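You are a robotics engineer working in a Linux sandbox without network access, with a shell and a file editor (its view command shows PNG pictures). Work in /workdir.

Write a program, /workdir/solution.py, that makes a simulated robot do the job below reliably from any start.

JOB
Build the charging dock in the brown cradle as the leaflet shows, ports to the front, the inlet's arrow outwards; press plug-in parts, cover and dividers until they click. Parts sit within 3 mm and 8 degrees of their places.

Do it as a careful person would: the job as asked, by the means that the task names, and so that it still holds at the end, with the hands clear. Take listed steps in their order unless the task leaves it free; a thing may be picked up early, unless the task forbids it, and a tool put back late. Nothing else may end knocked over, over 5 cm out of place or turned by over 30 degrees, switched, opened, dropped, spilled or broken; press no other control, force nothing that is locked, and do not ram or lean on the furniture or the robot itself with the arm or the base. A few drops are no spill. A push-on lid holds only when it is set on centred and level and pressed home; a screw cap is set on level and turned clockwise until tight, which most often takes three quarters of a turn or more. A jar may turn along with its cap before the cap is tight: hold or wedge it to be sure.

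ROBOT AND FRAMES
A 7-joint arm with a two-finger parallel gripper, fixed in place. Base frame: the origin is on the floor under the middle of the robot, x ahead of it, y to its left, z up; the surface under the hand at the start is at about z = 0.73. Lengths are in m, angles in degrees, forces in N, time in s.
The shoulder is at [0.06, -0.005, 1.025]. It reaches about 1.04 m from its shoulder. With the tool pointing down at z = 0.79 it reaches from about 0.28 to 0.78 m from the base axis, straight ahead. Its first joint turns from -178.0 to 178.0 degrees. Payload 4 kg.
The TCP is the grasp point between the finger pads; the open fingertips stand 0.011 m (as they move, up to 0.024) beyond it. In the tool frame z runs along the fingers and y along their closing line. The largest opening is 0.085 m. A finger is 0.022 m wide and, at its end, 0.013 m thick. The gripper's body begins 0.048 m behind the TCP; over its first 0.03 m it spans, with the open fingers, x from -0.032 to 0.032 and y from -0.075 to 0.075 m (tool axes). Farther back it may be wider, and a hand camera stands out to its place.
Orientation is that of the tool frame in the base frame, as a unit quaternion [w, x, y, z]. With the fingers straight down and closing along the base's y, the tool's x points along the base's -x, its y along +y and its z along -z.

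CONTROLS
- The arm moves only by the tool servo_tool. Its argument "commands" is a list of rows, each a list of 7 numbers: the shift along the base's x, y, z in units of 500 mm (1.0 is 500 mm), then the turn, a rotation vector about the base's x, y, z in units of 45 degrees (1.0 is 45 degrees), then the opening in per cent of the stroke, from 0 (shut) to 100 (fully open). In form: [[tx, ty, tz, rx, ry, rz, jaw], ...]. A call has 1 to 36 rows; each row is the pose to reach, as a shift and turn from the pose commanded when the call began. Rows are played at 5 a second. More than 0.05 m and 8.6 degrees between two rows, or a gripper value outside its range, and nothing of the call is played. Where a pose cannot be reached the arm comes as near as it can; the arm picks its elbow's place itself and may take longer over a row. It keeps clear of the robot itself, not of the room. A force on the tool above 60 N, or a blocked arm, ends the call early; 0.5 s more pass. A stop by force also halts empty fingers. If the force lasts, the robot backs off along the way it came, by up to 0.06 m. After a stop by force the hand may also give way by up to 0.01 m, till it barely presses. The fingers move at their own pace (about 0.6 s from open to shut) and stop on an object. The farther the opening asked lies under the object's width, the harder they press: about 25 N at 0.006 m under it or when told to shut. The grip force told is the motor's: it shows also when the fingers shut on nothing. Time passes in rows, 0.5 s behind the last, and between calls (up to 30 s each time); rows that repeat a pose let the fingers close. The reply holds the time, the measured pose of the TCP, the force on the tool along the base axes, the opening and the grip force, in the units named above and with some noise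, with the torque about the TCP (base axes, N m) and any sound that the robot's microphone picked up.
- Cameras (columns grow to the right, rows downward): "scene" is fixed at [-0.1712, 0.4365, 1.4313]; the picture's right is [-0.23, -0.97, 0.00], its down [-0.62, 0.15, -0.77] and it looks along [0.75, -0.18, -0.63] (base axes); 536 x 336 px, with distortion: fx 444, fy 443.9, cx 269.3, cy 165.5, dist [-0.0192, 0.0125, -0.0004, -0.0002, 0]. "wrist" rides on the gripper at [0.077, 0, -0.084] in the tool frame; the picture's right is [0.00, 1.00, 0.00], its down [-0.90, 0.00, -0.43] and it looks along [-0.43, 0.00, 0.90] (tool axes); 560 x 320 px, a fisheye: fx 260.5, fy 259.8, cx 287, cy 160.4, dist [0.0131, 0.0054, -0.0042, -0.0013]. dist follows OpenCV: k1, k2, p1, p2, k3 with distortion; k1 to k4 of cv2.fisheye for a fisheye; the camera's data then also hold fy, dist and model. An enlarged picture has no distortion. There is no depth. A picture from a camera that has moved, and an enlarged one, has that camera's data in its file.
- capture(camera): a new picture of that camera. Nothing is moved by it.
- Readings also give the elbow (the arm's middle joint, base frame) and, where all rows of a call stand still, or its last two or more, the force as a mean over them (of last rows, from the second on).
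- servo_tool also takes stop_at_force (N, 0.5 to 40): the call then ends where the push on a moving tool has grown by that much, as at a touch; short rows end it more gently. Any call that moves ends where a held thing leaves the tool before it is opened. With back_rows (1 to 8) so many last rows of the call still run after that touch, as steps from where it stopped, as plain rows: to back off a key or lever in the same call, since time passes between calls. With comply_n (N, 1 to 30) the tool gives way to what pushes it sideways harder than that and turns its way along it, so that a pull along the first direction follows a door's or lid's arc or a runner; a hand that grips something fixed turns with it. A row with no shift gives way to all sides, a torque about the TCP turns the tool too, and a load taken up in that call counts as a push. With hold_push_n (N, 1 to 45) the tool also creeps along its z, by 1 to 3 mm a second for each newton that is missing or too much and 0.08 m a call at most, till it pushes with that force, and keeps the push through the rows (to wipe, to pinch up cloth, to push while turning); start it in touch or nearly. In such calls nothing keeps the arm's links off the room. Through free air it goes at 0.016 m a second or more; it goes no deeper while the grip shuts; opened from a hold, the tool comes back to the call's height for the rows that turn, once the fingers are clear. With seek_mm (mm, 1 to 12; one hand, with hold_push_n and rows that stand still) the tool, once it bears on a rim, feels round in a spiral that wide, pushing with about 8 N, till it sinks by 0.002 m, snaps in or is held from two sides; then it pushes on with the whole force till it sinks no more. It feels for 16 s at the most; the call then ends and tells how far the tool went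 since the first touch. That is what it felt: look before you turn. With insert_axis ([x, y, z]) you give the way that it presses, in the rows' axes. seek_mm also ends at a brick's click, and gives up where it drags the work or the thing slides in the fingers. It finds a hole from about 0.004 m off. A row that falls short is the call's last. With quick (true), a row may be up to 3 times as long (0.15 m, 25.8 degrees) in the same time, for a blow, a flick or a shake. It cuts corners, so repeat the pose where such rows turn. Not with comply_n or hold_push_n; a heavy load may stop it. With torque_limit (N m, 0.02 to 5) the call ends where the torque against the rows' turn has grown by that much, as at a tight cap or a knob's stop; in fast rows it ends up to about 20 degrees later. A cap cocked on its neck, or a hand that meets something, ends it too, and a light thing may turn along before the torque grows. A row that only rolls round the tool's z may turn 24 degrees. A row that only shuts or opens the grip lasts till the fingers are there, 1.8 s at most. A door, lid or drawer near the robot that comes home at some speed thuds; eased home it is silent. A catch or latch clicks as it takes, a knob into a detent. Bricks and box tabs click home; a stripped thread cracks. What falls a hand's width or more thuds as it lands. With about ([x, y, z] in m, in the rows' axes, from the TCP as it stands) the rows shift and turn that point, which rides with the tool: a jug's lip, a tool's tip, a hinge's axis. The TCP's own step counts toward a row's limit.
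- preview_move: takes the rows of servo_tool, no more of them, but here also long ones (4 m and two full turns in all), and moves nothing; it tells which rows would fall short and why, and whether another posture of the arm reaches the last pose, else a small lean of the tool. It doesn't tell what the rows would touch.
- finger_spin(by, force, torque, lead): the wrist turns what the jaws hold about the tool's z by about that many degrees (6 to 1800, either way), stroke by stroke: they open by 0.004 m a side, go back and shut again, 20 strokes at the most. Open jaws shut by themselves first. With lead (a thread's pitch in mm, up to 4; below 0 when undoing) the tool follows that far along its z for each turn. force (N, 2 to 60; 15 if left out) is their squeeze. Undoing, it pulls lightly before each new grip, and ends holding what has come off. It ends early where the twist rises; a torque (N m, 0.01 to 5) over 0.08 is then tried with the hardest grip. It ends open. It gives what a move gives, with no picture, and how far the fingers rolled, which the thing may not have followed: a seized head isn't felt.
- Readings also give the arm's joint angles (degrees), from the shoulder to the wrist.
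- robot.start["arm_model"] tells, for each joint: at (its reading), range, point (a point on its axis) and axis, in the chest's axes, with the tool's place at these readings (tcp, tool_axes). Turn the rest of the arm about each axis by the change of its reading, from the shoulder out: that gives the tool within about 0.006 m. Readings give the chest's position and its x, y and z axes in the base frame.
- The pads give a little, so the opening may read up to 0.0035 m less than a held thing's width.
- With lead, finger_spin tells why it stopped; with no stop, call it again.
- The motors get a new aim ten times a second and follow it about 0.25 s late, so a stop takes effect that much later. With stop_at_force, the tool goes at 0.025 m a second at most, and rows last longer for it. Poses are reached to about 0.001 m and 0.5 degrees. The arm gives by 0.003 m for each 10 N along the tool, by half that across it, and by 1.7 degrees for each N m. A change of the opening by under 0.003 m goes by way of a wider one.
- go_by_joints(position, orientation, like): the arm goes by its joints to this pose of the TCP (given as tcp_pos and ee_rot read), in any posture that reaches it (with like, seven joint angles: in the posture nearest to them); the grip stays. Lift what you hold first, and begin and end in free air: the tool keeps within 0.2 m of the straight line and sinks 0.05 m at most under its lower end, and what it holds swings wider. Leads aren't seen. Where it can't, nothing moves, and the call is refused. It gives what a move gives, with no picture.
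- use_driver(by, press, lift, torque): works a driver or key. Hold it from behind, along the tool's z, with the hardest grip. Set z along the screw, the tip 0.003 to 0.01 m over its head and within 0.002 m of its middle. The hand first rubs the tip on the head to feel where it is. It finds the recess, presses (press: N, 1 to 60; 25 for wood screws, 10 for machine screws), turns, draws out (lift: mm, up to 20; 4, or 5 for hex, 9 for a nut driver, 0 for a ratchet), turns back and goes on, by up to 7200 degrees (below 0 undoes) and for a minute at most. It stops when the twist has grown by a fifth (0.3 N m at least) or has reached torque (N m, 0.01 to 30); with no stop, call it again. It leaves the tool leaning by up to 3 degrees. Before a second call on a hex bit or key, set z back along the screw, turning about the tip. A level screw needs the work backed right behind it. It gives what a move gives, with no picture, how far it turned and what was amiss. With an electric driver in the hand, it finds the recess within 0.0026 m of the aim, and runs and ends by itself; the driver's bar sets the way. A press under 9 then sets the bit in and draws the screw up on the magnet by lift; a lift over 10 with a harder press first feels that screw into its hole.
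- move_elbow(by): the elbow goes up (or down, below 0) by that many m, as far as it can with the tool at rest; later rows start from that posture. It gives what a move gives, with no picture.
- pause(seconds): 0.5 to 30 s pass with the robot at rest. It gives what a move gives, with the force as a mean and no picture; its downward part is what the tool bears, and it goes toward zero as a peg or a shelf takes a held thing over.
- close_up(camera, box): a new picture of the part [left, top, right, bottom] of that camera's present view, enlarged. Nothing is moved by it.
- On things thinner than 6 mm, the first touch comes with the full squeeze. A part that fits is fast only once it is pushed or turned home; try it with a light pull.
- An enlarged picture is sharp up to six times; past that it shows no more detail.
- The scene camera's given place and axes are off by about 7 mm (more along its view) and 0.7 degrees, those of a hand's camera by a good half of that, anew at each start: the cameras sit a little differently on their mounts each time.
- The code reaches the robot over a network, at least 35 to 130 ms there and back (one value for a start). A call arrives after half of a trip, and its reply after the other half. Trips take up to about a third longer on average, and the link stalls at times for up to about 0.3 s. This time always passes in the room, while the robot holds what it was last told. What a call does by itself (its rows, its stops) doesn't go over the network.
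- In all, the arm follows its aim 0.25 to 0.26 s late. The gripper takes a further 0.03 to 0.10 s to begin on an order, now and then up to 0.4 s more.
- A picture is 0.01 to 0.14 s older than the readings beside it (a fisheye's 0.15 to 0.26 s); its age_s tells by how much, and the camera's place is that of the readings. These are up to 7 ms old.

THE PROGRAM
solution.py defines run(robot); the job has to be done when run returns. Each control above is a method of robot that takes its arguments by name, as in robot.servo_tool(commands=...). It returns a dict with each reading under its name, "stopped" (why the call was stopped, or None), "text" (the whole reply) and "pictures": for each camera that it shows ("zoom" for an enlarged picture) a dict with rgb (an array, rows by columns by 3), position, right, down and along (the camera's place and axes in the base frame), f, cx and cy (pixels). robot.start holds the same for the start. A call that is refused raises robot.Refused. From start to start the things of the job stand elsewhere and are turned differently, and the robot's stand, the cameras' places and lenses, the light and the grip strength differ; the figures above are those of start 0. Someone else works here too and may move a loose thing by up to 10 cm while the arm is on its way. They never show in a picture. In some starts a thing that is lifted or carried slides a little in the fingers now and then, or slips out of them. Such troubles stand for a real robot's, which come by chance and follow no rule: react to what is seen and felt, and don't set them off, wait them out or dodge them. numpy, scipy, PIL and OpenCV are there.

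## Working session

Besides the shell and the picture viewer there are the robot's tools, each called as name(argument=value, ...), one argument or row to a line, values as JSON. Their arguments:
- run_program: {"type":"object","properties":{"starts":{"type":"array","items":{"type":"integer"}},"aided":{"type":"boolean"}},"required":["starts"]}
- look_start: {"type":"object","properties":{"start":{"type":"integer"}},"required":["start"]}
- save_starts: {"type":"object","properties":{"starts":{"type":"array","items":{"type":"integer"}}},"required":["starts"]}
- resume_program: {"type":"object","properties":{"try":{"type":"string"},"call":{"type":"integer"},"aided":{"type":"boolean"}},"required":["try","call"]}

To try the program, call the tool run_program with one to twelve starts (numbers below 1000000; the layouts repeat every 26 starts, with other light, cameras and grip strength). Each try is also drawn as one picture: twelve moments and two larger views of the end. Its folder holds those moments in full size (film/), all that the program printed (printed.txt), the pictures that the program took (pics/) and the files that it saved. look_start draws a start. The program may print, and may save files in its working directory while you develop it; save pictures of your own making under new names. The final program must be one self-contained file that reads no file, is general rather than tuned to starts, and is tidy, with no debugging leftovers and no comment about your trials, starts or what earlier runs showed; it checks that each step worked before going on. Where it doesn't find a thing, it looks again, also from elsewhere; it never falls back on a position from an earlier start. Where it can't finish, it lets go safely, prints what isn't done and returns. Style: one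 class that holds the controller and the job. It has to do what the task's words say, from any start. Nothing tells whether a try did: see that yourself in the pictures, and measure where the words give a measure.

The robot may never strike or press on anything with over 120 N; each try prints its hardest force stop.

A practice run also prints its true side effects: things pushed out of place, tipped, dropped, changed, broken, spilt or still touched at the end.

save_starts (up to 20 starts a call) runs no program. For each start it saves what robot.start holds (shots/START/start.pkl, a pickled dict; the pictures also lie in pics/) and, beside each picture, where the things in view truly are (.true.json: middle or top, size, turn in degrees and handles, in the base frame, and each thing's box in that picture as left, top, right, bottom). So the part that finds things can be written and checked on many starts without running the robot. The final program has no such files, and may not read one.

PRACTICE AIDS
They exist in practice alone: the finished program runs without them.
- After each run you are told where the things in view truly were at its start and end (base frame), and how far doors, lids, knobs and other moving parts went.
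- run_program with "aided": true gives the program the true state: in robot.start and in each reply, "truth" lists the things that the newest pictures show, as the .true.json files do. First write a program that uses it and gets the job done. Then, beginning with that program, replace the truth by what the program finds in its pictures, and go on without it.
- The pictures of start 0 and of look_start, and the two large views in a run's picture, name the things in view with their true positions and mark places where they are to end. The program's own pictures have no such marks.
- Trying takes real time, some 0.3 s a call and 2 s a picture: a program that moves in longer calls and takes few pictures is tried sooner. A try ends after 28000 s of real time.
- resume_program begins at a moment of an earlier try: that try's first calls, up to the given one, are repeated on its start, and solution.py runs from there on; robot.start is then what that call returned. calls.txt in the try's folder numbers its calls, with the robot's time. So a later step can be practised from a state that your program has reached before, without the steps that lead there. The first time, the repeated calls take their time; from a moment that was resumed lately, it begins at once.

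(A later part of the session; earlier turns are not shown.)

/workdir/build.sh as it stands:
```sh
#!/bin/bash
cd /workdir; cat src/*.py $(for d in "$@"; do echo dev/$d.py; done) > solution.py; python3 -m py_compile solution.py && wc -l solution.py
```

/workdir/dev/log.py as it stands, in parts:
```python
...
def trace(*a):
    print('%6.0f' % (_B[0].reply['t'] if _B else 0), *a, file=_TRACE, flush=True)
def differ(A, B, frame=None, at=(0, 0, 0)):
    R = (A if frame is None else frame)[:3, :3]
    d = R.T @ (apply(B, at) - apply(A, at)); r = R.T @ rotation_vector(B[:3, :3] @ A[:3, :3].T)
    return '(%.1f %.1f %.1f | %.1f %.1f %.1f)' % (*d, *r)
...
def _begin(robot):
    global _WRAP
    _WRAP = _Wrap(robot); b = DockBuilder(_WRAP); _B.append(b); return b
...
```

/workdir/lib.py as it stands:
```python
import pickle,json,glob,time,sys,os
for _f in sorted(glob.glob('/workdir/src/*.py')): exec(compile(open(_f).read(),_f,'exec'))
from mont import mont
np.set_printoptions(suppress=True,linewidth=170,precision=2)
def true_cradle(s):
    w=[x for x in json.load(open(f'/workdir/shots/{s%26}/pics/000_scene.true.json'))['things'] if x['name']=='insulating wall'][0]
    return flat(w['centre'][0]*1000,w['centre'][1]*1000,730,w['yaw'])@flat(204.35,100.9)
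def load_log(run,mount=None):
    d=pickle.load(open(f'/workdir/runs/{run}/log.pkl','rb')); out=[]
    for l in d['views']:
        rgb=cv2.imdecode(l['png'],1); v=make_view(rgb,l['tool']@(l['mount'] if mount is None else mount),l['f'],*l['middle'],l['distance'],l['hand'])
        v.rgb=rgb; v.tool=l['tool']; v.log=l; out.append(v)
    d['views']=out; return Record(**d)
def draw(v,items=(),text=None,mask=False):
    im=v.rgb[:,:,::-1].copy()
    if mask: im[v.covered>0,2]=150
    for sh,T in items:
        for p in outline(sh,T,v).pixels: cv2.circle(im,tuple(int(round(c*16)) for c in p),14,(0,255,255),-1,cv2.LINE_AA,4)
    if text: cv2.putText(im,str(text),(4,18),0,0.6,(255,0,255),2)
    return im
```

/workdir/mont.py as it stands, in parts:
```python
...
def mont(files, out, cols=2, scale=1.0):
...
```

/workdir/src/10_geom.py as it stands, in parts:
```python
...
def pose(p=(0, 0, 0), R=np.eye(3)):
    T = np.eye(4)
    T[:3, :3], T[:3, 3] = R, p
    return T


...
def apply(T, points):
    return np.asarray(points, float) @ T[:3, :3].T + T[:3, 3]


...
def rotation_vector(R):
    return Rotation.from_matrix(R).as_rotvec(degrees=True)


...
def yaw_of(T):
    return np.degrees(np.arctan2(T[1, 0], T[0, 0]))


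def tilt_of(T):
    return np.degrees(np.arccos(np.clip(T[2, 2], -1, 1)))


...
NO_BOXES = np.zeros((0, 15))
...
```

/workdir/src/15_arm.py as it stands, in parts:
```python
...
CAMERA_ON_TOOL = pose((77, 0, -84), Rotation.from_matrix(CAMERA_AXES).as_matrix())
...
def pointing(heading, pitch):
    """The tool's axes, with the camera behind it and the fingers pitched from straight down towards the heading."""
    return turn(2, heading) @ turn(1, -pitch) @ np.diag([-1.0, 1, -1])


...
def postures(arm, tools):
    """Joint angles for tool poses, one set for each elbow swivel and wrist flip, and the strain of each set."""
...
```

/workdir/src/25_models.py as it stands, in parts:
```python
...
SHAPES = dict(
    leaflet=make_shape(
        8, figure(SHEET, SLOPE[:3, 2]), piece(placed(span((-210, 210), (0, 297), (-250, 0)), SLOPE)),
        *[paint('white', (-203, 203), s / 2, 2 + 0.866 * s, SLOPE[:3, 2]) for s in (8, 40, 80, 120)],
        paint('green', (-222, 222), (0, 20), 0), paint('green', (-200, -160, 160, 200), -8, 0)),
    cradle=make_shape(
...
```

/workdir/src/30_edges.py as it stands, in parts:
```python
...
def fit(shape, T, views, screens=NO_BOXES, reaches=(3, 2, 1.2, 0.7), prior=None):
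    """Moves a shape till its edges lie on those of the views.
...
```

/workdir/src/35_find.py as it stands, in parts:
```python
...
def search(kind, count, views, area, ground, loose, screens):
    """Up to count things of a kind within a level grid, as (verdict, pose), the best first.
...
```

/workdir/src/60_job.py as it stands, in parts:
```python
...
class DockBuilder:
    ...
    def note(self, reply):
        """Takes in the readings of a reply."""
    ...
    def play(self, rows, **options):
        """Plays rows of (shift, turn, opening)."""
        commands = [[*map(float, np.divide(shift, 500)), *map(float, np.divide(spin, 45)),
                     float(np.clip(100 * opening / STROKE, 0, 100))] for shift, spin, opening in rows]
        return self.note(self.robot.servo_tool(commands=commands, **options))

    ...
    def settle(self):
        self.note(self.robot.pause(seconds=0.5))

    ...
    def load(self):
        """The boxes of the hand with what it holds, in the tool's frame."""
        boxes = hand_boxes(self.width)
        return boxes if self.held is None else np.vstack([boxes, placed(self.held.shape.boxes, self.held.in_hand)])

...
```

View /workdir/runs/012_start0/film.png

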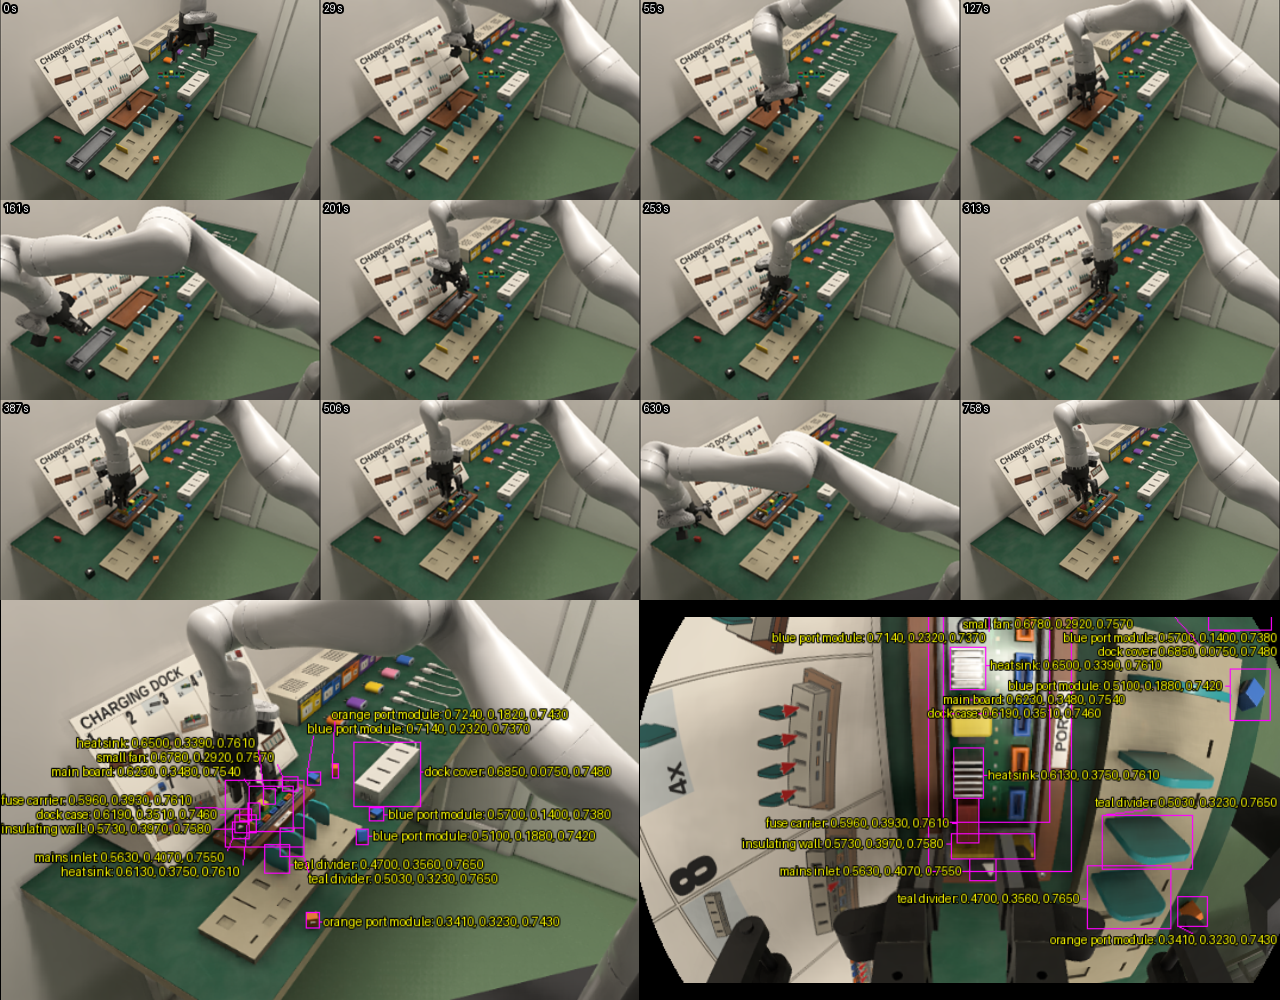

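```bash
cd /workdir; grep -n -i -B14 -e click -e sound -e heard -e microphone runs/012_start0/texts.txt | grep -i -e '-#' -e click -e sound -e heard| cut -c1-250; cat runs/012_start0/texts.txt | grep -v '^#' | sed 's/[-0-9.]\+/N/g' | cut -c1-200| sort | uniq -c | sort -rn | awk '$1<300' | head -40; python3 - <<'E'
import pickle
d=pickle.load(open('runs/012_start0/log.pkl','rb'))
print(str(d['views'][-1]['truth'])[:1500])
E
```

```text
3445-#308 servo_tool {'commands': (13, [0.1, -0.2, -19.1, -0.2, -0.2, -0.2, 0.0]), 'stop_at_force': 4} 
3458:heard: snap
3936-#350 servo_tool {'commands': (13, [0.3, -0.9, -18.0, 0.1, -0.0, 0.2, 0.0]), 'stop_at_force': 4} 
3949:heard: snap
4941:heard: snap
    222 joints allow a turn about the tool's z of: [N, N]
    115 mean force: [N, N, N]
     64  N times; it has an f, cx and cy of its own
     21 stopped in row N: the force on the tool changed by as much as was asked; the commanded pose now lies on the row's line, as far along as the tool got
      3 heard: snap
      2 the tool went since the first touch: [N, N, N]
      2 stopped in row N: it sank and bears again, or is held from two sides; the commanded pose is now the measured one
[{'name': 'dock case', 'centre': [0.619, 0.351, 0.746], 'size': [0.188, 0.058, 0.017], 'yaw': -45.0, 'tilt': 0, 'foot_top_z': [0.738, 0.755]}, {'name': 'main board', 'centre': [0.623, 0.348, 0.754], 'size': [0.13, 0.046, 0.018], 'yaw': -45.0, 'tilt': 0, 'foot_top_z': [0.745, 0.763]}, {'name': 'mains inlet', 'centre': [0.563, 0.407, 0.755], 'size': [0.019, 0.024, 0.026], 'yaw': -45.0, 'tilt': 0, 'foot_top_z': [0.742, 0.768]}, {'name': 'insulating wall', 'centre': [0.573, 0.397, 0.758], 'size': [0.003, 0.046, 0.033], 'yaw': -45.0, 'tilt': 0, 'foot_top_z': [0.742, 0.775]}, {'name': 'small fan', 'centre': [0.678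, 0.292, 0.757], 'size': [0.01, 0.03, 0.03], 'yaw': -45.0, 'tilt': 0, 'foot_top_z': [0.742, 0.772]}, {'name': 'fuse carrier', 'centre': [0.596, 0.393, 0.761], 'size': [0.022, 0.011, 0.025], 'yaw': 135.0, 'tilt': 1, 'foot_top_z': [0.748, 0.773]}, {'name': 'heat sink', 'centre': [0.613, 0.375, 0.761], 'size': [0.018, 0.014, 0.027], 'yaw': 135.0, 'tilt': 0, 'foot_top_z': [0.747, 0.774]}, {'name': 'heat sink', 'centre': [0.65, 0.339, 0.761], 'size': [0.018, 0.014, 0.027], 'yaw': 135.0, 'tilt': 0, 'foot_top_z': [0.747, 0.774]}, {'name': 'blue port module', 'centre': [0.51, 0.188, 0.742], 'size': [0.018, 0.016, 0.026], 'yaw': 93.0, 'tilt': 25, 'foot_top_z': [0.726, 0.758]}, {'name': 'orange port module', 'centre': [0.341, 0.323, 0.743], 'size': [0.018, 0.016, 0.026], 'yaw': -94.0, 'tilt': 1, 'foot_top_z': [0.73, 0.756]}, {'name': 'blue port module', 'centre': [0.57, 0.14, 0.738]
```

```bash
cd /workdir; cat > calls.py <<'E'
import sys,re,numpy as np
def parse(run):
    out=[]
    for blk in re.split(r'^#',open(f'/workdir/runs/{run}/texts.txt').read(),flags=re.M)[1:]:
        head=blk.split('\n')[0]; n,name,args=head.split(' ',2); d=dict(n=int(n),name=name,args=eval(args.replace('np.float64','')),text=blk)
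        for k in('t','tcp_pos','ft_force','width','moment','mean force'):
            m=re.search(r'^ ?%s: (.*)$'%k,blk,re.M)
            if m: d[k]=np.array(eval(m.group(1)))
        out.append(d)
    return out
if __name__=='__main__':
    np.set_printoptions(suppress=True,precision=1,linewidth=200)
    C=parse(sys.argv[1]); a,b=map(int,sys.argv[2:4]); last=None
    for c in C:
        if 'tcp_pos' not in c: continue
        if a<=c['n']<=b:
            A=dict(c['args']); cm=A.pop('commands',None)
            print(c['n'],c['name'][:6],cm and (cm[0],cm[1][:3],cm[1][6]),list(A.values()),'moved',1000*(c['tcp_pos']-last),'F',c['ft_force'],'w%.1f'%(1000*c['width']),' '.join(l[:28] for l in c['text'].split('\n') if l.startswith(('stop','heard'))))
        last=c['tcp_pos']
E
python3 calls.py 012_start0 122 147;  python3 calls.py 012_start0 290 308
```

```text
122 servo_ (1, [0.0, 0.0, 0.0], 35.7) [] moved [0. 0. 0.] F [ 0.3 -0.2  0.2] w35.8 
123 go_by_ None [] moved [ 34.8 -31.2 -60.3] F [0.  0.9 0.4] w35.8 
124 pause None [0.5] moved [-0.1 -0.2  0. ] F [ 0.   0.5 -0.4] w35.8 
126 servo_ (3, [-0.5, -0.1, -19.7], 35.7) [] moved [ -0.7   0.  -20.7] F [ 0.2 -1.   0.3] w35.8 
127 servo_ (2, [0.2, -0.1, 1.0], 35.7) [] moved [0.  0.4 0.9] F [ 1.3  0.  -0.6] w35.8 
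128 servo_ (2, [0.2, -0.5, 0.1], 35.7) [] moved [ 0.3 -1.2  0.6] F [-1.2 -0.5 -0.2] w35.8 
129 servo_ (2, [-0.1, 0.7, -0.5], 35.7) [] moved [-1.   0.9 -0.9] F [ 0.1  0.  -1.9] w35.8 
130 servo_ (8, [8.0, -1.9, -26.6], 35.7) [6] moved [  9.1  -2.  -25.6] F [-0.4  0.3  0.9] w35.8 
131 servo_ (2, [-1.1, 0.1, -1.0], 35.7) [] moved [-1.5  0.1 -0.5] F [-0.7  0.6  1.3] w35.8 
132 servo_ (2, [0.4, 0.0, -0.5], 35.7) [] moved [0. 0. 0.] F [0.3 0.5 1.9] w35.8 
133 servo_ (2, [0.4, 0.0, -0.5], 35.7) [] moved [0. 0. 0.] F [-0.2  0.3  2.6] w35.8 
134 servo_ (1, [0.0, 0.0, 0.0], 0.0) [] moved [1.1 0.1 1. ] F [-0.6  1.   2.3] w23.9 
135 pause None [0.5] moved [ 0.  -0.1  0. ] F [-0.5 -0.1  3.4] w23.9 
136 servo_ (5, [0.0, 0.0, 16.0], 0.0) [] moved [-0.7  0.4 13.7] F [ 0.  -0.1 -0.2] w23.9 
137 servo_ (4, [0.0, 0.0, 30.0], 0.0) [] moved [ 1.8 -0.1 29.3] F [-0.2  0.3 -0.4] w23.9 
138 go_by_ None [] moved [-103.4  109.7   41.4] F [-1.  -0.6 -0.9] w23.9 
139 go_by_ None [] moved [-84.4  98.3 -28.6] F [ 0.6  0.2 -0.4] w23.9 
140 pause None [0.5] moved [-0.1 -0.2 -0.6] F [-0.1 -0.1  0.2] w23.9 
142 servo_ (5, [0.4, -0.1, -26.9], 0.0) [] moved [  0.8  -0.5 -27.3] F [ 0.3  0.9 -1.1] w23.9 
143 servo_ (2, [-0.4, 0.4, 0.4], 0.0) [] moved [0.2 1.2 0.7] F [-0.3 -0.7 -0.4] w23.9 
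144 servo_ (2, [-0.6, -0.8, -0.3], 0.0) [] moved [-1.4 -0.8 -0.1] F [0.9 1.1 0. ] w23.9 
145 servo_ (2, [0.8, -0.0, -0.2], 0.0) [] moved [ 1.2 -0.3 -0.1] F [ 0.4  0.2 -0.5] w23.9 
146 servo_ (15, [-0.4, 0.3, -21.6], 0.0) [4] moved [  0.1   0.1 -13.3] F [-0.2 -0.8  0.5] w23.9 stopped in row 11: the force
147 pause None [0.5] moved [-0.1  0.1  0. ] F [0.  0.1 0.8] w23.9 
290 servo_ (2, [-0.7, 0.7, -0.3], 26.0) [] moved [-0.8  1.4  0.2] F [ 0.3  0.1 -0.6] w25.8 
291 servo_ (2, [0.1, -0.7, -0.5], 26.0) [] moved [-0.3 -1.1  0.1] F [ 0.7 -0.1  0. ] w25.8 
292 servo_ (9, [0.6, 0.5, -28.6], 26.0) [6] moved [  0.9   0.6 -29.9] F [ 0.5  0.1 -0.7] w25.8 
293 servo_ (2, [-0.3, -0.1, 1.3], 26.0) [] moved [-1.   0.1  2.4] F [0.1 0.  0.3] w25.8 
294 servo_ (2, [0.7, -0.2, -1.1], 26.0) [] moved [ 0.9 -0.1 -1.3] F [ 0.6 -0.2 -0.3] w25.8 
295 servo_ (2, [-0.2, -0.1, 0.2], 26.0) [] moved [0.  0.  0.3] F [-0.6 -0.1  0. ] w25.8 
296 servo_ (1, [0.0, 0.0, 0.0], 0.0) [] moved [ 0.1 -1.1  0.5] F [-0.2  0.3 -0.3] w13.9 
297 pause None [0.5] moved [-0.1  0.   0. ] F [-0.4  0.2  0.2] w13.9 
298 servo_ (5, [0.0, 0.0, 16.0], 0.0) [] moved [-0.2  1.  15.3] F [-0.3  0.7  0.5] w13.9 
299 servo_ (4, [0.0, 0.0, 30.0], 0.0) [] moved [ 0.  -1.1 30.1] F [0. 0. 0.] w13.9 
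300 go_by_ None [] moved [-24.4  75.3  70.6] F [-0.7  0.4 -0.4] w13.9 
301 go_by_ None [] moved [-12.1  87.3 -63. ] F [-0.4 -0.1 -0.3] w13.9 
302 pause None [0.5] moved [0.1 0.  0.3] F [ 0.2  0.1 -0.7] w13.9 
304 servo_ (5, [-0.2, 0.2, -27.0], 0.0) [] moved [ -0.2   1.1 -27. ] F [-0.7 -0.8 -0.3] w13.9 
305 servo_ (2, [0.0, -0.9, 0.0], 0.0) [] moved [-0.6 -1.6 -0.1] F [0.  0.4 0.3] w13.9 
306 servo_ (2, [0.6, 0.7, 0.1], 0.0) [] moved [1.4 0.8 0.1] F [ 1.  -0.6 -1. ] w13.9 
307 servo_ (2, [-0.8, -0.1, 0.0], 0.0) [] moved [-0.9  0.1  0.1] F [-0.3 -0.6 -0.4] w13.9 
308 servo_ (13, [0.1, -0.2, -19.1], 0.0) [4] moved [ 0.3  0.1 -9.6] F [0.2 0.8 0.7] w13.9 heard: snap stopped in row 9: the force 
```

```bash
cd /workdir; cat > dev/acc.py <<'E'


def run(robot):
    b = _begin(robot)
    rng = np.random.default_rng(1)
    for n in range(6):
        G = pose((rng.uniform(400, 680), rng.uniform(100, 350), 900), pointing(rng.uniform(0, 360), 0))
        q, strain = postures(b.arm, [G]); q = q[0, strain[0].argmin()]
        x, y, z, w = Rotation.from_matrix(G[:3, :3]).as_quat().tolist()
        b.note(robot.go_by_joints(position=(G[:3, 3] / 1000).tolist(), orientation=[w, x, y, z], like=q.tolist()))
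        aim = G[:3, 3].copy(); out = []
        e = lambda: out.append('%4.1f %4.1f %4.1f' % tuple(b.tool[:3, 3] - aim))
        e(); b.settle(); e(); b.note(robot.pause(seconds=2)); e(); trace('go  ', ' | '.join(out), differ(G, b.tool))
        for d, rows, opt in (((0, 0, -25), 4, {}), ((0, 0, -10), 7, dict(stop_at_force=5)), ((0.5, 0, 0), 2, {}), ((0, 0.5, -3), 3, {}), ((0, 0, 35), 4, {})):
            out = []; d = np.array(d, float)
            b.play([(d * (i + 1) / rows, np.zeros(3), 85) for i in range(rows)], **opt); aim += d
            e(); b.settle(); e(); b.play([(np.zeros(3), np.zeros(3), 85)]); e(); b.note(robot.pause(seconds=2)); e(); trace('%4.0f' % d[2], ' | '.join(out), differ(G, b.tool)[-15:])
E
./build.sh log acc
```

```text
1479 solution.py
```

run_program(
  starts=[0],
)

```text
start 0: the program ran to its end; ended at 233 s after 138 calls; force stops 0; side effects: none; picture: runs/013_start0/film.png
truly, at the start (base frame, m): dock case middle [0.449, 0.518, 0.738], turned -45.0 degrees; main board middle [0.808, 0.141, 0.739], turned -104.0 degrees; mains inlet middle [0.342, 0.529, 0.743], turned -143.0 degrees; insulating wall middle [0.403, 0.423, 0.751], turned -45.0 degrees; small fan middle [0.619, 0.368, 0.753], turned -80.0 degrees; fuse carrier middle [0.508, 0.631, 0.742], turned -118.0 degrees; heat sink middle [0.646, 0.218, 0.743], turned -82.0 degrees; heat sink middle [0.455, 0.208, 0.743], turned -66.0 degrees; blue port module middle [0.51, 0.189, 0.742], turned 91.0 degrees; orange port module middle [0.341, 0.323, 0.743], turned -94.0 degrees; blue port module middle [0.57, 0.14, 0.738], turned 34.0 degrees; blue port module middle [0.714, 0.232, 0.737], turned 140.0 degrees; orange port module middle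 [0.724, 0.182, 0.743], turned -11.0 degrees; dock cover middle [0.685, 0.075, 0.748], turned 133.0 degrees; teal divider middle [0.47, 0.356, 0.765], turned -45.0 degrees; teal divider middle [0.503, 0.323, 0.765], turned -45.0 degrees
truly, at the end (base frame, m): dock case middle [0.449, 0.518, 0.738], turned -45.0 degrees; main board middle [0.808, 0.141, 0.739], turned -104.0 degrees; mains inlet middle [0.342, 0.529, 0.743], turned -143.0 degrees; insulating wall middle [0.403, 0.423, 0.751], turned -45.0 degrees; small fan middle [0.619, 0.368, 0.753], turned -80.0 degrees; fuse carrier middle [0.508, 0.631, 0.742], turned -118.0 degrees; heat sink middle [0.646, 0.218, 0.743], turned -82.0 degrees; heat sink middle [0.455, 0.208, 0.743], turned -66.0 degrees; blue port module middle [0.51, 0.189, 0.742], turned 91.0 degrees; orange port module middle [0.341, 0.323, 0.743], turned -94.0 degrees; blue port module middle [0.57, 0.14, 0.738], turned 34.0 degrees; blue port module middle [0.714, 0.232, 0.737], turned 140.0 degrees; orange port module middle [0.724, 0.182, 0.743], turned -11.0 degrees; dock cover middle [0.685, 0.075, 0.748], turned 133.0 degrees; teal divider middle [0.47, 0.356, 0.765], turned -45.0 degrees; teal divider middle [0.503, 0.323, 0.765], turned -45.0 degrees
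```

```bash
cd /workdir; cut -c7- runs/013_start0/trace.txt
```

```text
 go   -0.3 -0.5  0.0 | -0.2 -0.4  0.1 | -0.2 -0.4  0.1 (0.5 -0.1 -0.1 | 0.3 -0.0 -0.1)
  -25 -0.5  0.7 -0.8 | -0.3  0.6 -0.3 | -0.3  0.6 -0.3 | -0.3  0.6 -0.4  0.3 -0.0 -0.1)
  -10  0.7 -0.1  0.1 |  0.6 -0.0  0.3 |  0.6 -0.0  0.3 |  0.6 -0.0  0.3  0.3 -0.0 -0.1)
    0  0.1 -0.0  0.3 |  0.1 -0.0  0.3 |  0.1 -0.0  0.3 |  0.1 -0.0  0.3  0.3 -0.0 -0.1)
   -3 -0.0 -0.4 -0.3 |  0.1 -0.3  0.0 |  0.1 -0.3 -0.1 |  0.1 -0.3 -0.1  0.3 -0.0 -0.1)
   35  1.3  0.6  0.6 |  1.0  0.5 -0.1 |  1.0  0.5  0.0 |  1.0  0.5  0.0  0.3 -0.0 -0.1)
 go    0.6 -0.6 -0.3 |  0.5 -0.4 -0.4 |  0.5 -0.4 -0.4 (0.6 0.1 0.4 | 0.1 -0.1 0.1)
  -25 -0.1 -0.5 -1.1 | -0.1 -0.5 -0.6 | -0.2 -0.5 -0.7 | -0.2 -0.5 -0.7 | 0.1 -0.1 0.1)
  -10 -0.1  0.8 -0.1 |  0.1  0.8  0.3 |  0.1  0.7  0.2 |  0.1  0.7  0.2 | 0.1 -0.1 0.1)
    0  0.5 -0.7  0.3 |  0.4 -0.6  0.3 |  0.4 -0.6  0.3 |  0.4 -0.6  0.3 | 0.1 -0.1 0.1)
   -3  0.5 -0.3  0.5 |  0.5 -0.3  0.7 |  0.5 -0.3  0.6 |  0.5 -0.3  0.6 | 0.1 -0.1 0.1)
   35 -0.9  0.4  0.4 | -0.9  0.4 -0.4 | -0.8  0.4 -0.3 | -0.8  0.4 -0.3 | 0.1 -0.1 0.1)
 go   -0.2 -0.3  0.0 | -0.1 -0.3  0.1 | -0.2 -0.3  0.1 (-0.2 0.2 -0.1 | -0.1 0.1 0.2)
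  -25 -0.1  0.9  1.1 | -0.2  0.9  0.7 | -0.2  0.9  0.7 | -0.2  0.9  0.7 | -0.1 0.1 0.2)
  -10  0.1  0.1  0.1 |  0.2  0.1  0.4 |  0.1  0.1  0.3 |  0.1  0.1  0.3 | -0.1 0.1 0.2)
    0 -0.3  0.1  0.3 | -0.4  0.1  0.3 | -0.4  0.1  0.3 | -0.4  0.1  0.3 | -0.1 0.1 0.2)
   -3 -0.4 -0.4 -0.1 | -0.3 -0.3  0.2 | -0.3 -0.3  0.1 | -0.3 -0.4  0.1 | -0.1 0.1 0.2)
   35 -0.9 -0.6  0.3 | -0.8 -0.6  0.0 | -0.8 -0.6  0.1 | -0.8 -0.6  0.1 | -0.1 0.1 0.2)
 go   -0.6  0.0  0.7 | -0.1 -0.2  0.3 | -0.1 -0.2  0.3 (-0.2 0.1 -0.3 | -0.0 0.1 -0.3)
  -25 -0.0 -0.2 -1.0 | -0.0  0.0 -0.5 | -0.0  0.0 -0.5 | -0.0  0.0 -0.5  -0.0 0.1 -0.3)
  -10 -0.4 -0.2 -0.5 | -0.3 -0.2 -0.3 | -0.3 -0.2 -0.4 | -0.3 -0.2 -0.4  -0.0 0.1 -0.3)
    0 -0.8 -0.2 -0.4 | -0.8 -0.2 -0.4 | -0.8 -0.2 -0.4 | -0.8 -0.2 -0.4  -0.0 0.1 -0.3)
   -3  0.3  0.4  0.1 |  0.2  0.3  0.1 |  0.2  0.3  0.1 |  0.2  0.3  0.1  -0.0 0.1 -0.3)
   35 -0.3 -0.3  0.6 | -0.3 -0.2  0.1 | -0.3 -0.2  0.2 | -0.3 -0.2  0.2  -0.0 0.1 -0.3)
 go   -0.0 -0.1 -0.1 | -0.1 -0.0  0.1 | -0.1 -0.1  0.1 (0.1 0.2 -0.1 | 0.1 0.1 -0.1)
  -25 -0.1  0.9  0.2 | -0.3  0.9  0.4 | -0.3  0.9  0.3 | -0.3  1.0  0.3 | 0.1 0.1 -0.1)
  -10  0.1  0.2  0.2 |  0.1  0.2  0.3 |  0.1  0.2  0.3 |  0.1  0.2  0.3 | 0.1 0.1 -0.1)
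    0 -0.4  0.2  0.3 | -0.4  0.2  0.3 | -0.4  0.2  0.3 | -0.4  0.2  0.3 | 0.1 0.1 -0.1)
   -3 -0.2 -0.2 -0.2 | -0.0 -0.1  0.2 | -0.1 -0.1  0.1 | -0.1 -0.1  0.1 | 0.1 0.1 -0.1)
   35 -0.2  0.6  0.7 | -0.2  0.5  0.1 | -0.2  0.5  0.2 | -0.2  0.5  0.2 | 0.1 0.1 -0.1)
 go   -0.4 -0.1 -0.2 | -0.3  0.1 -0.2 | -0.3  0.1 -0.2 (-0.3 0.1 0.2 | 0.0 0.0 0.0)
  -25 -0.6 -0.0 -0.8 | -0.4 -0.0 -0.4 | -0.4 -0.0 -0.5 | -0.4 -0.0 -0.5  | 0.0 0.0 0.0)
  -10  0.2 -0.0 -0.3 |  0.3 -0.0  0.0 |  0.3 -0.0 -0.1 |  0.3 -0.0 -0.1  | 0.0 0.0 0.0)
    0 -0.2 -0.0 -0.1 | -0.2 -0.0 -0.1 | -0.2 -0.0 -0.1 | -0.2 -0.0 -0.1  | 0.0 0.0 0.0)
   -3 -0.1  0.6 -0.5 |  0.1  0.6 -0.2 |  0.1  0.6 -0.3 |  0.1  0.6 -0.3  | 0.0 0.0 0.0)
   35  0.1 -0.3  0.3 | -0.1 -0.4  0.4 | -0.1 -0.4  0.3 | -0.1 -0.4  0.3  | 0.0 0.0 0.0)
```

```bash
cd /workdir; cat > show.py <<'E'
from lib import *
def show(run,nums,out='tmp/a.png',cols=4,scale=0.6,mask=False,known=False):
    d=load_log(run); ims=[]
    for n in nums:
        v=d.views[n]; items=[(SHAPES[k],T) for k,T in v.log.get('items') or []]
        if known or not items: items=[(SHAPES[k],T) for k,T,s in v.log['things'] if T is not None and k!='leaflet' and np.linalg.norm(apply(T,SHAPES[k].middle)-v.log['point'])<25]
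        ims.append(cv2.resize(draw(v,items,n,mask),(512,512)))
    mont(ims,out,cols,scale)
if __name__=='__main__':
    show(sys.argv[1],[int(a) for a in sys.argv[2].split(',')],cols=int(sys.argv[3]) if len(sys.argv)>3 else 4,scale=float(sys.argv[4]) if len(sys.argv)>4 else 0.6)
E
cat mont.py; python3 show.py 012_start5 13,14,15 3 0.7; cp tmp/a.png tmp/b.png; python3 show.py 012_start0 21,26,31,36,41,46,51,61 4 0.75
```

```text
import sys, cv2, numpy as np
def mont(files, out, cols=2, scale=1.0):
    ims=[cv2.imread(f) if isinstance(f,str) else f for f in files]
    ims=[cv2.resize(i,None,fx=scale,fy=scale,interpolation=cv2.INTER_CUBIC if scale>1 else cv2.INTER_AREA) for i in ims]
    h=max(i.shape[0] for i in ims); w=max(i.shape[1] for i in ims)
    rows=(len(ims)+cols-1)//cols
    M=np.zeros((rows*h,cols*w,3),np.uint8)
    for k,i in enumerate(ims):
        M[k//cols*h:k//cols*h+i.shape[0],k%cols*w:k%cols*w+i.shape[1]]=i
    cv2.imwrite(out,M)
if __name__=='__main__':
    mont(sys.argv[4:],sys.argv[1],int(sys.argv[2]),float(sys.argv[3]))Traceback (most recent call last):
  File "/workdir/show.py", line 1, in <module>
    from lib import *
  File "/workdir/lib.py", line 2, in <module>
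    for _f in sorted(glob.glob('/workdir/src/*.py')): exec(compile(open(_f).read(),_f,'exec'))
                                                           ~~~~~~~^^^^^^^^^^^^^^^^^^^^^^^^^^^
  File "/workdir/src/70_handle.py", line 4
    def feel(self, goal, force, speed=15):
IndentationError: unexpected indent
Traceback (most recent call last):
  File "/workdir/show.py", line 1, in <module>
    from lib import *
  File "/workdir/lib.py", line 2, in <module>
    for _f in sorted(glob.glob('/workdir/src/*.py')): exec(compile(open(_f).read(),_f,'exec'))
                                                           ~~~~~~~^^^^^^^^^^^^^^^^^^^^^^^^^^^
  File "/workdir/src/70_handle.py", line 4
    def feel(self, goal, force, speed=15):
IndentationError: unexpected indent
```

View /workdir/tmp/b.png

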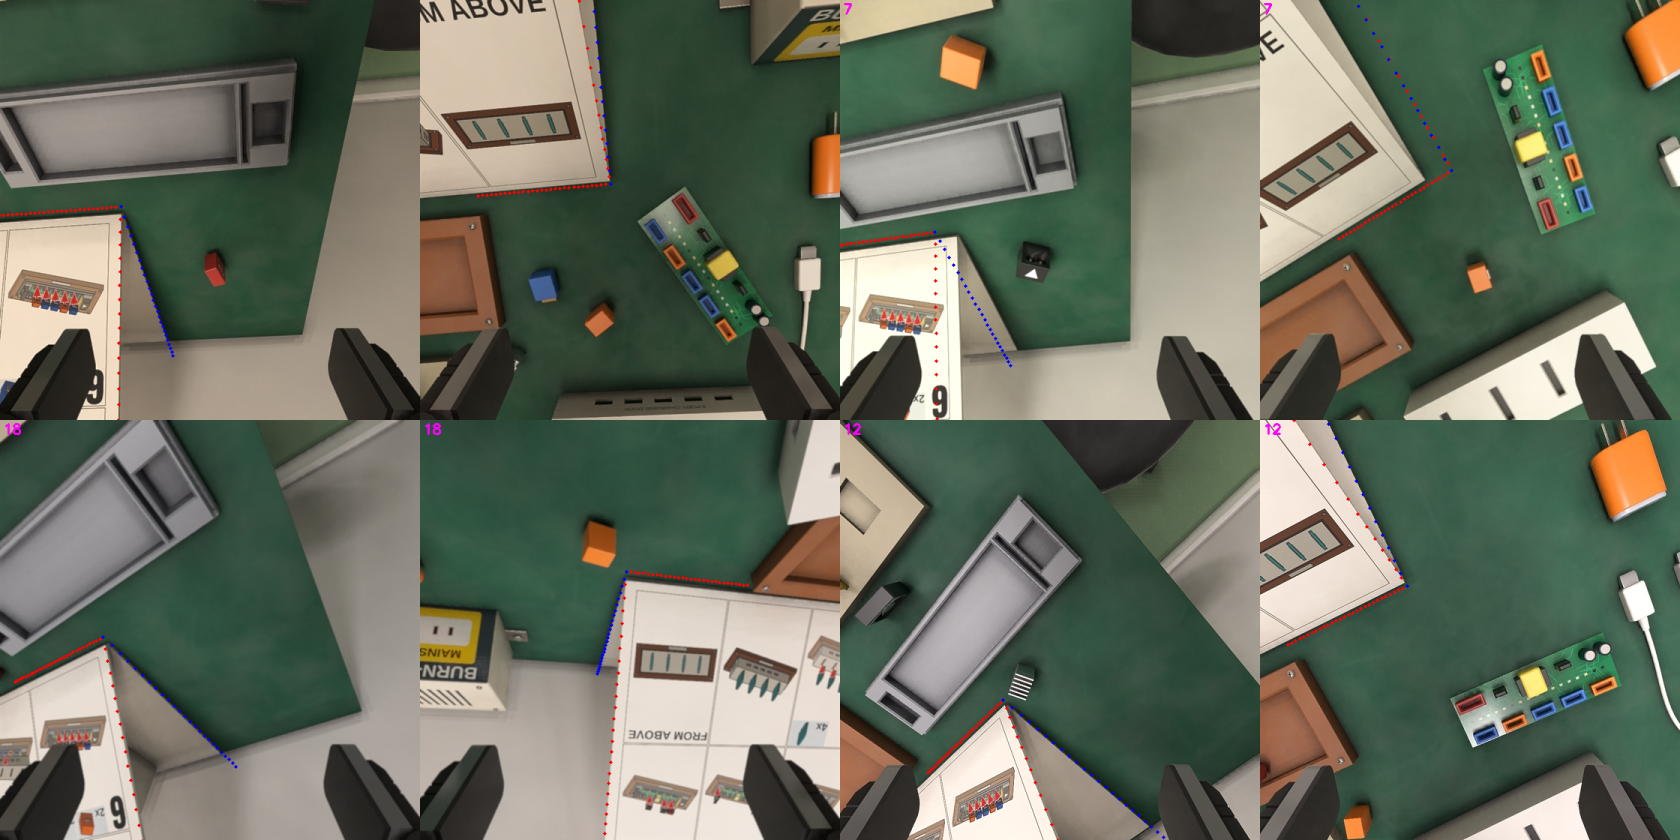

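View /workdir/tmp/a.png

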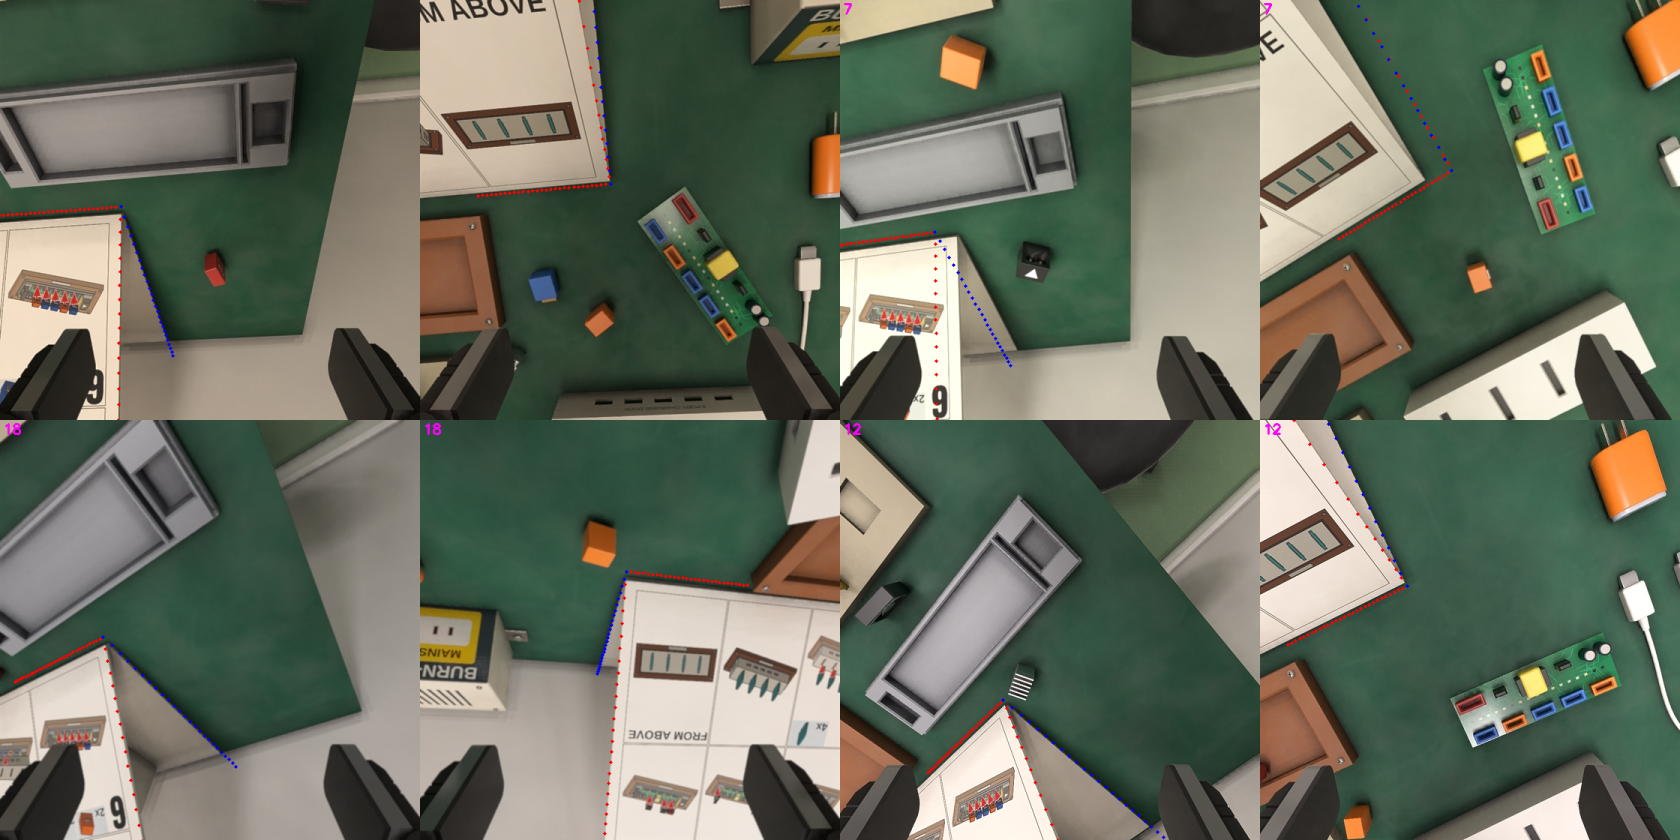

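```bash
cd /workdir; python3 - <<'E'
s=open('lib.py').read()
s=s.replace("for _f in sorted(glob.glob('/workdir/src/*.py')): exec(compile(open(_f).read(),_f,'exec'))","""open('/workdir/tmp/all.py','w').write(''.join(open(_f).read() for _f in sorted(glob.glob('/workdir/src/*.py'))))
exec(compile(open('/workdir/tmp/all.py').read(),'/workdir/tmp/all.py','exec'))
def trace(*a): print(*a)
def differ(A, B, frame=None, at=(0, 0, 0)):
    R = (A if frame is None else frame)[:3, :3]
    d = R.T @ (apply(B, at) - apply(A, at)); r = R.T @ rotation_vector(B[:3, :3] @ A[:3, :3].T)
    return '(%.1f %.1f %.1f | %.1f %.1f %.1f)' % (*d, *r)""")
open('lib.py','w').write(s)
E
python3 show.py 012_start5 13,14,15 3 0.6 && cp tmp/a.png tmp/b.png && python3 show.py 012_start0 21,26,31,36,41,46,51,61 4 0.7 && echo ok
```

```text
ok
```

View /workdir/tmp/b.png

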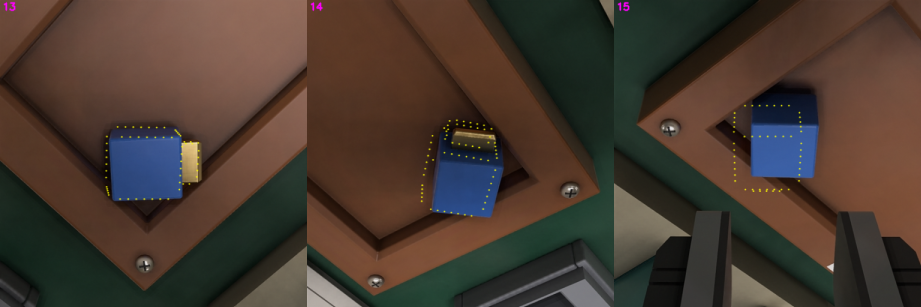

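View /workdir/tmp/a.png

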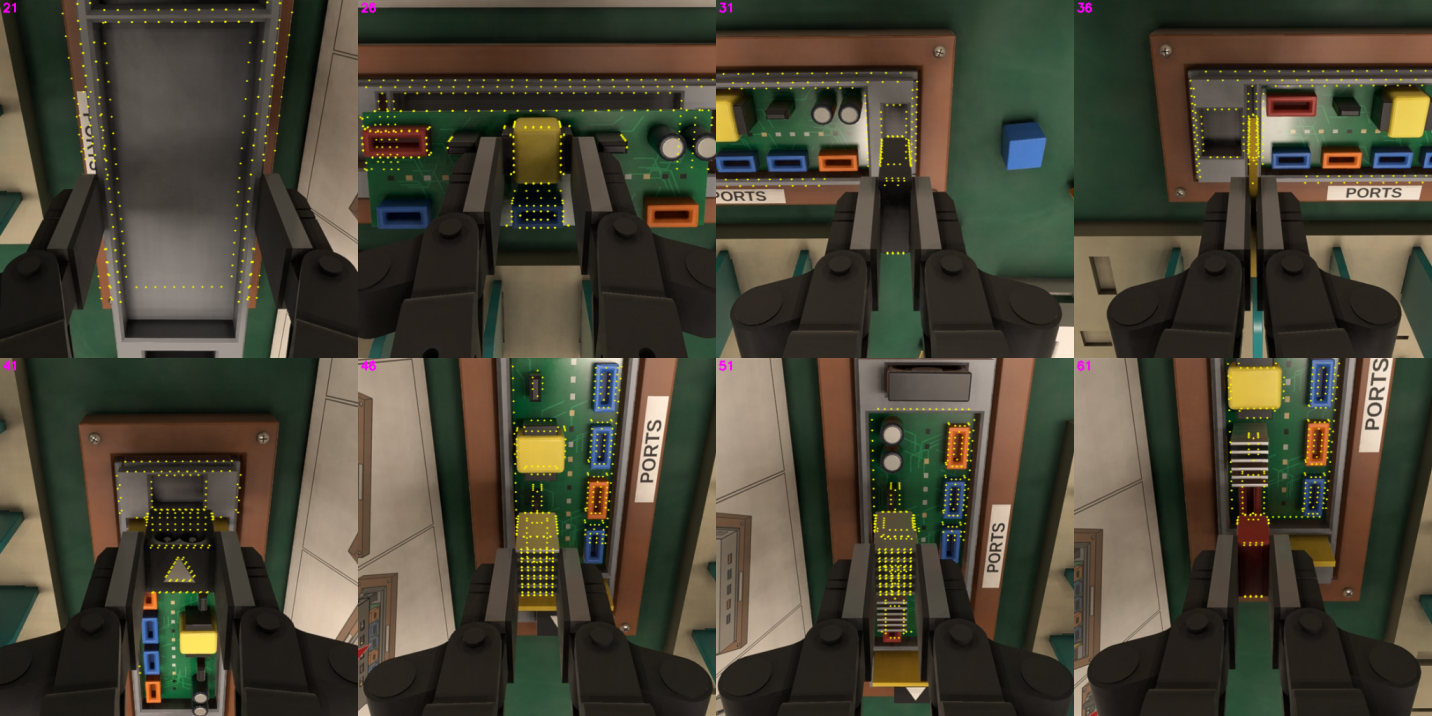

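```bash
cd /workdir; python3 - <<'E'
from lib import *
d=load_log('012_start5')
for n in (0,12,13,14,15):
    v=d.views[n]; p=d.views[15].log['point']
    print(n,[(x['centre'],x['yaw'],x['tilt']) for x in v.log['truth'] if np.linalg.norm(np.array(x['centre'])*1000-p)<30],[(apply(T,SHAPES[k].middle),round(yaw_of(T)),round(tilt_of(T))) for k,T,s in v.log['things'] if k=='blue' and np.linalg.norm(apply(T,SHAPES[k].middle)-p)<30], v.tool[:3,3], v.log['joints'])
print(differ(CAMERA_ON_TOOL,v.log['mount']))
c=[T for k,T,s in v.log['things'] if k=='cradle'][0]; print(differ(true_cradle(5),c))
for n in (13,14,15):
    v=d.views[n]; T=fit(SHAPES['cradle'],c,[v],NO_BOXES,(4,3,2,1.2),(c,np.eye(3),(5,5,.1,.01,.01,.1))); print(n,differ(c,T))
E
python3 calls.py 012_start5 38 52; grep -A3 '^#\(43\|46\|52\) ' runs/012_start5/texts.txt | cut -c1-200
```

```text
0 [([0.409, 0.464, 0.746], -177.0, 90)] [] [479.3 418.9 904.1] [ 41.8  46.   -3.6  63.5   0.1  71.5 115.4]
12 [([0.409, 0.464, 0.746], -177.0, 90)] [] [410.1 401.7 871.9] [ 33.2  53.9  -0.7  63.7 -26.5  85.1 -46.2]
13 [([0.409, 0.464, 0.746], -177.0, 90)] [(array([409.21, 462.78, 746.09]), 178, 83)] [382.2 462.8 832.9] [ 56.4  45.1   0.3  79.6   2.4  53.9 -57.5]
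14 [([0.409, 0.464, 0.746], -177.0, 90)] [(array([409.21, 462.78, 746.09]), 178, 83)] [411.4 450.3 835.9] [ 42.   40.9   0.3  93.8 -32.3  37.5 -97.2]
15 [([0.409, 0.464, 0.746], -177.0, 90)] [(array([407.16, 461.41, 748.49]), -177, 92)] [407.7 486.7 820. ] [58.2 63.2 -1.4 44.9  9.5 86.6 32.5]
(-2.6 2.3 -1.8 | 0.2 -0.1 0.0)
(-1.3 1.3 -0.0 | 0.0 0.0 -0.3)
13 (2.8 -2.0 0.0 | -0.0 0.0 0.0)
14 (-0.1 -4.1 -0.0 | -0.0 -0.0 -0.0)
15 (3.1 -0.3 -0.0 | -0.0 -0.0 0.0)
38 go_by_ None [] moved [-90.7 -29.  -29.1] F [-0.2  0.2  0. ] w85.1 
39 pause None [0.5] moved [ 0.1  0.1 -0.2] F [-0.3  0.9  0.4] w85.1 
41 go_by_ None [] moved [-27.8  61.2 -39. ] F [ 0.6  0.6 -0.1] w85.1 
42 pause None [0.5] moved [-0.1 -0.1  0. ] F [ 0.2 -0.1  0.1] w85.1 
44 go_by_ None [] moved [-20.7 -29.6  24.3] F [ 0.9 -0.4  0.2] w85.1 
45 go_by_ None [] moved [ 49.9  17.  -21.2] F [0.6 0.1 0.9] w85.1 
46 pause None [0.5] moved [ 0.   0.1 -0.1] F [-0.3 -0.1 -0.3] w85.1 
48 servo_ (1, [0.0, 0.0, 0.0], 21.4) [] moved [-0.1  0.   0. ] F [0.8 0.1 0.9] w21.6 
49 go_by_ None [] moved [-39.2  13.5  13.7] F [ 0.   0.1 -0.1] w21.6 
50 go_by_ None [] moved [ 35.5  22.8 -29.9] F [-0.6 -0.5  0. ] w21.6 
51 pause None [0.5] moved [0.1 0.1 0.3] F [-0.7 -0.7  0.1] w21.6 
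#43 close_up {'camera': 'wrist'} 
 4.34 times; it has an f, cx and cy of its own
#44 go_by_joints {} 
 t: 94.9
--
#46 pause {'seconds': 0.5} 
 t: 97.7
tcp_pos: [0.4114, 0.4503, 0.8359]
ee_rot: [-0.126, 0.752, -0.63, -0.148]
--
#52 close_up {'camera': 'wrist'} 
 4.41 times; it has an f, cx and cy of its own
```

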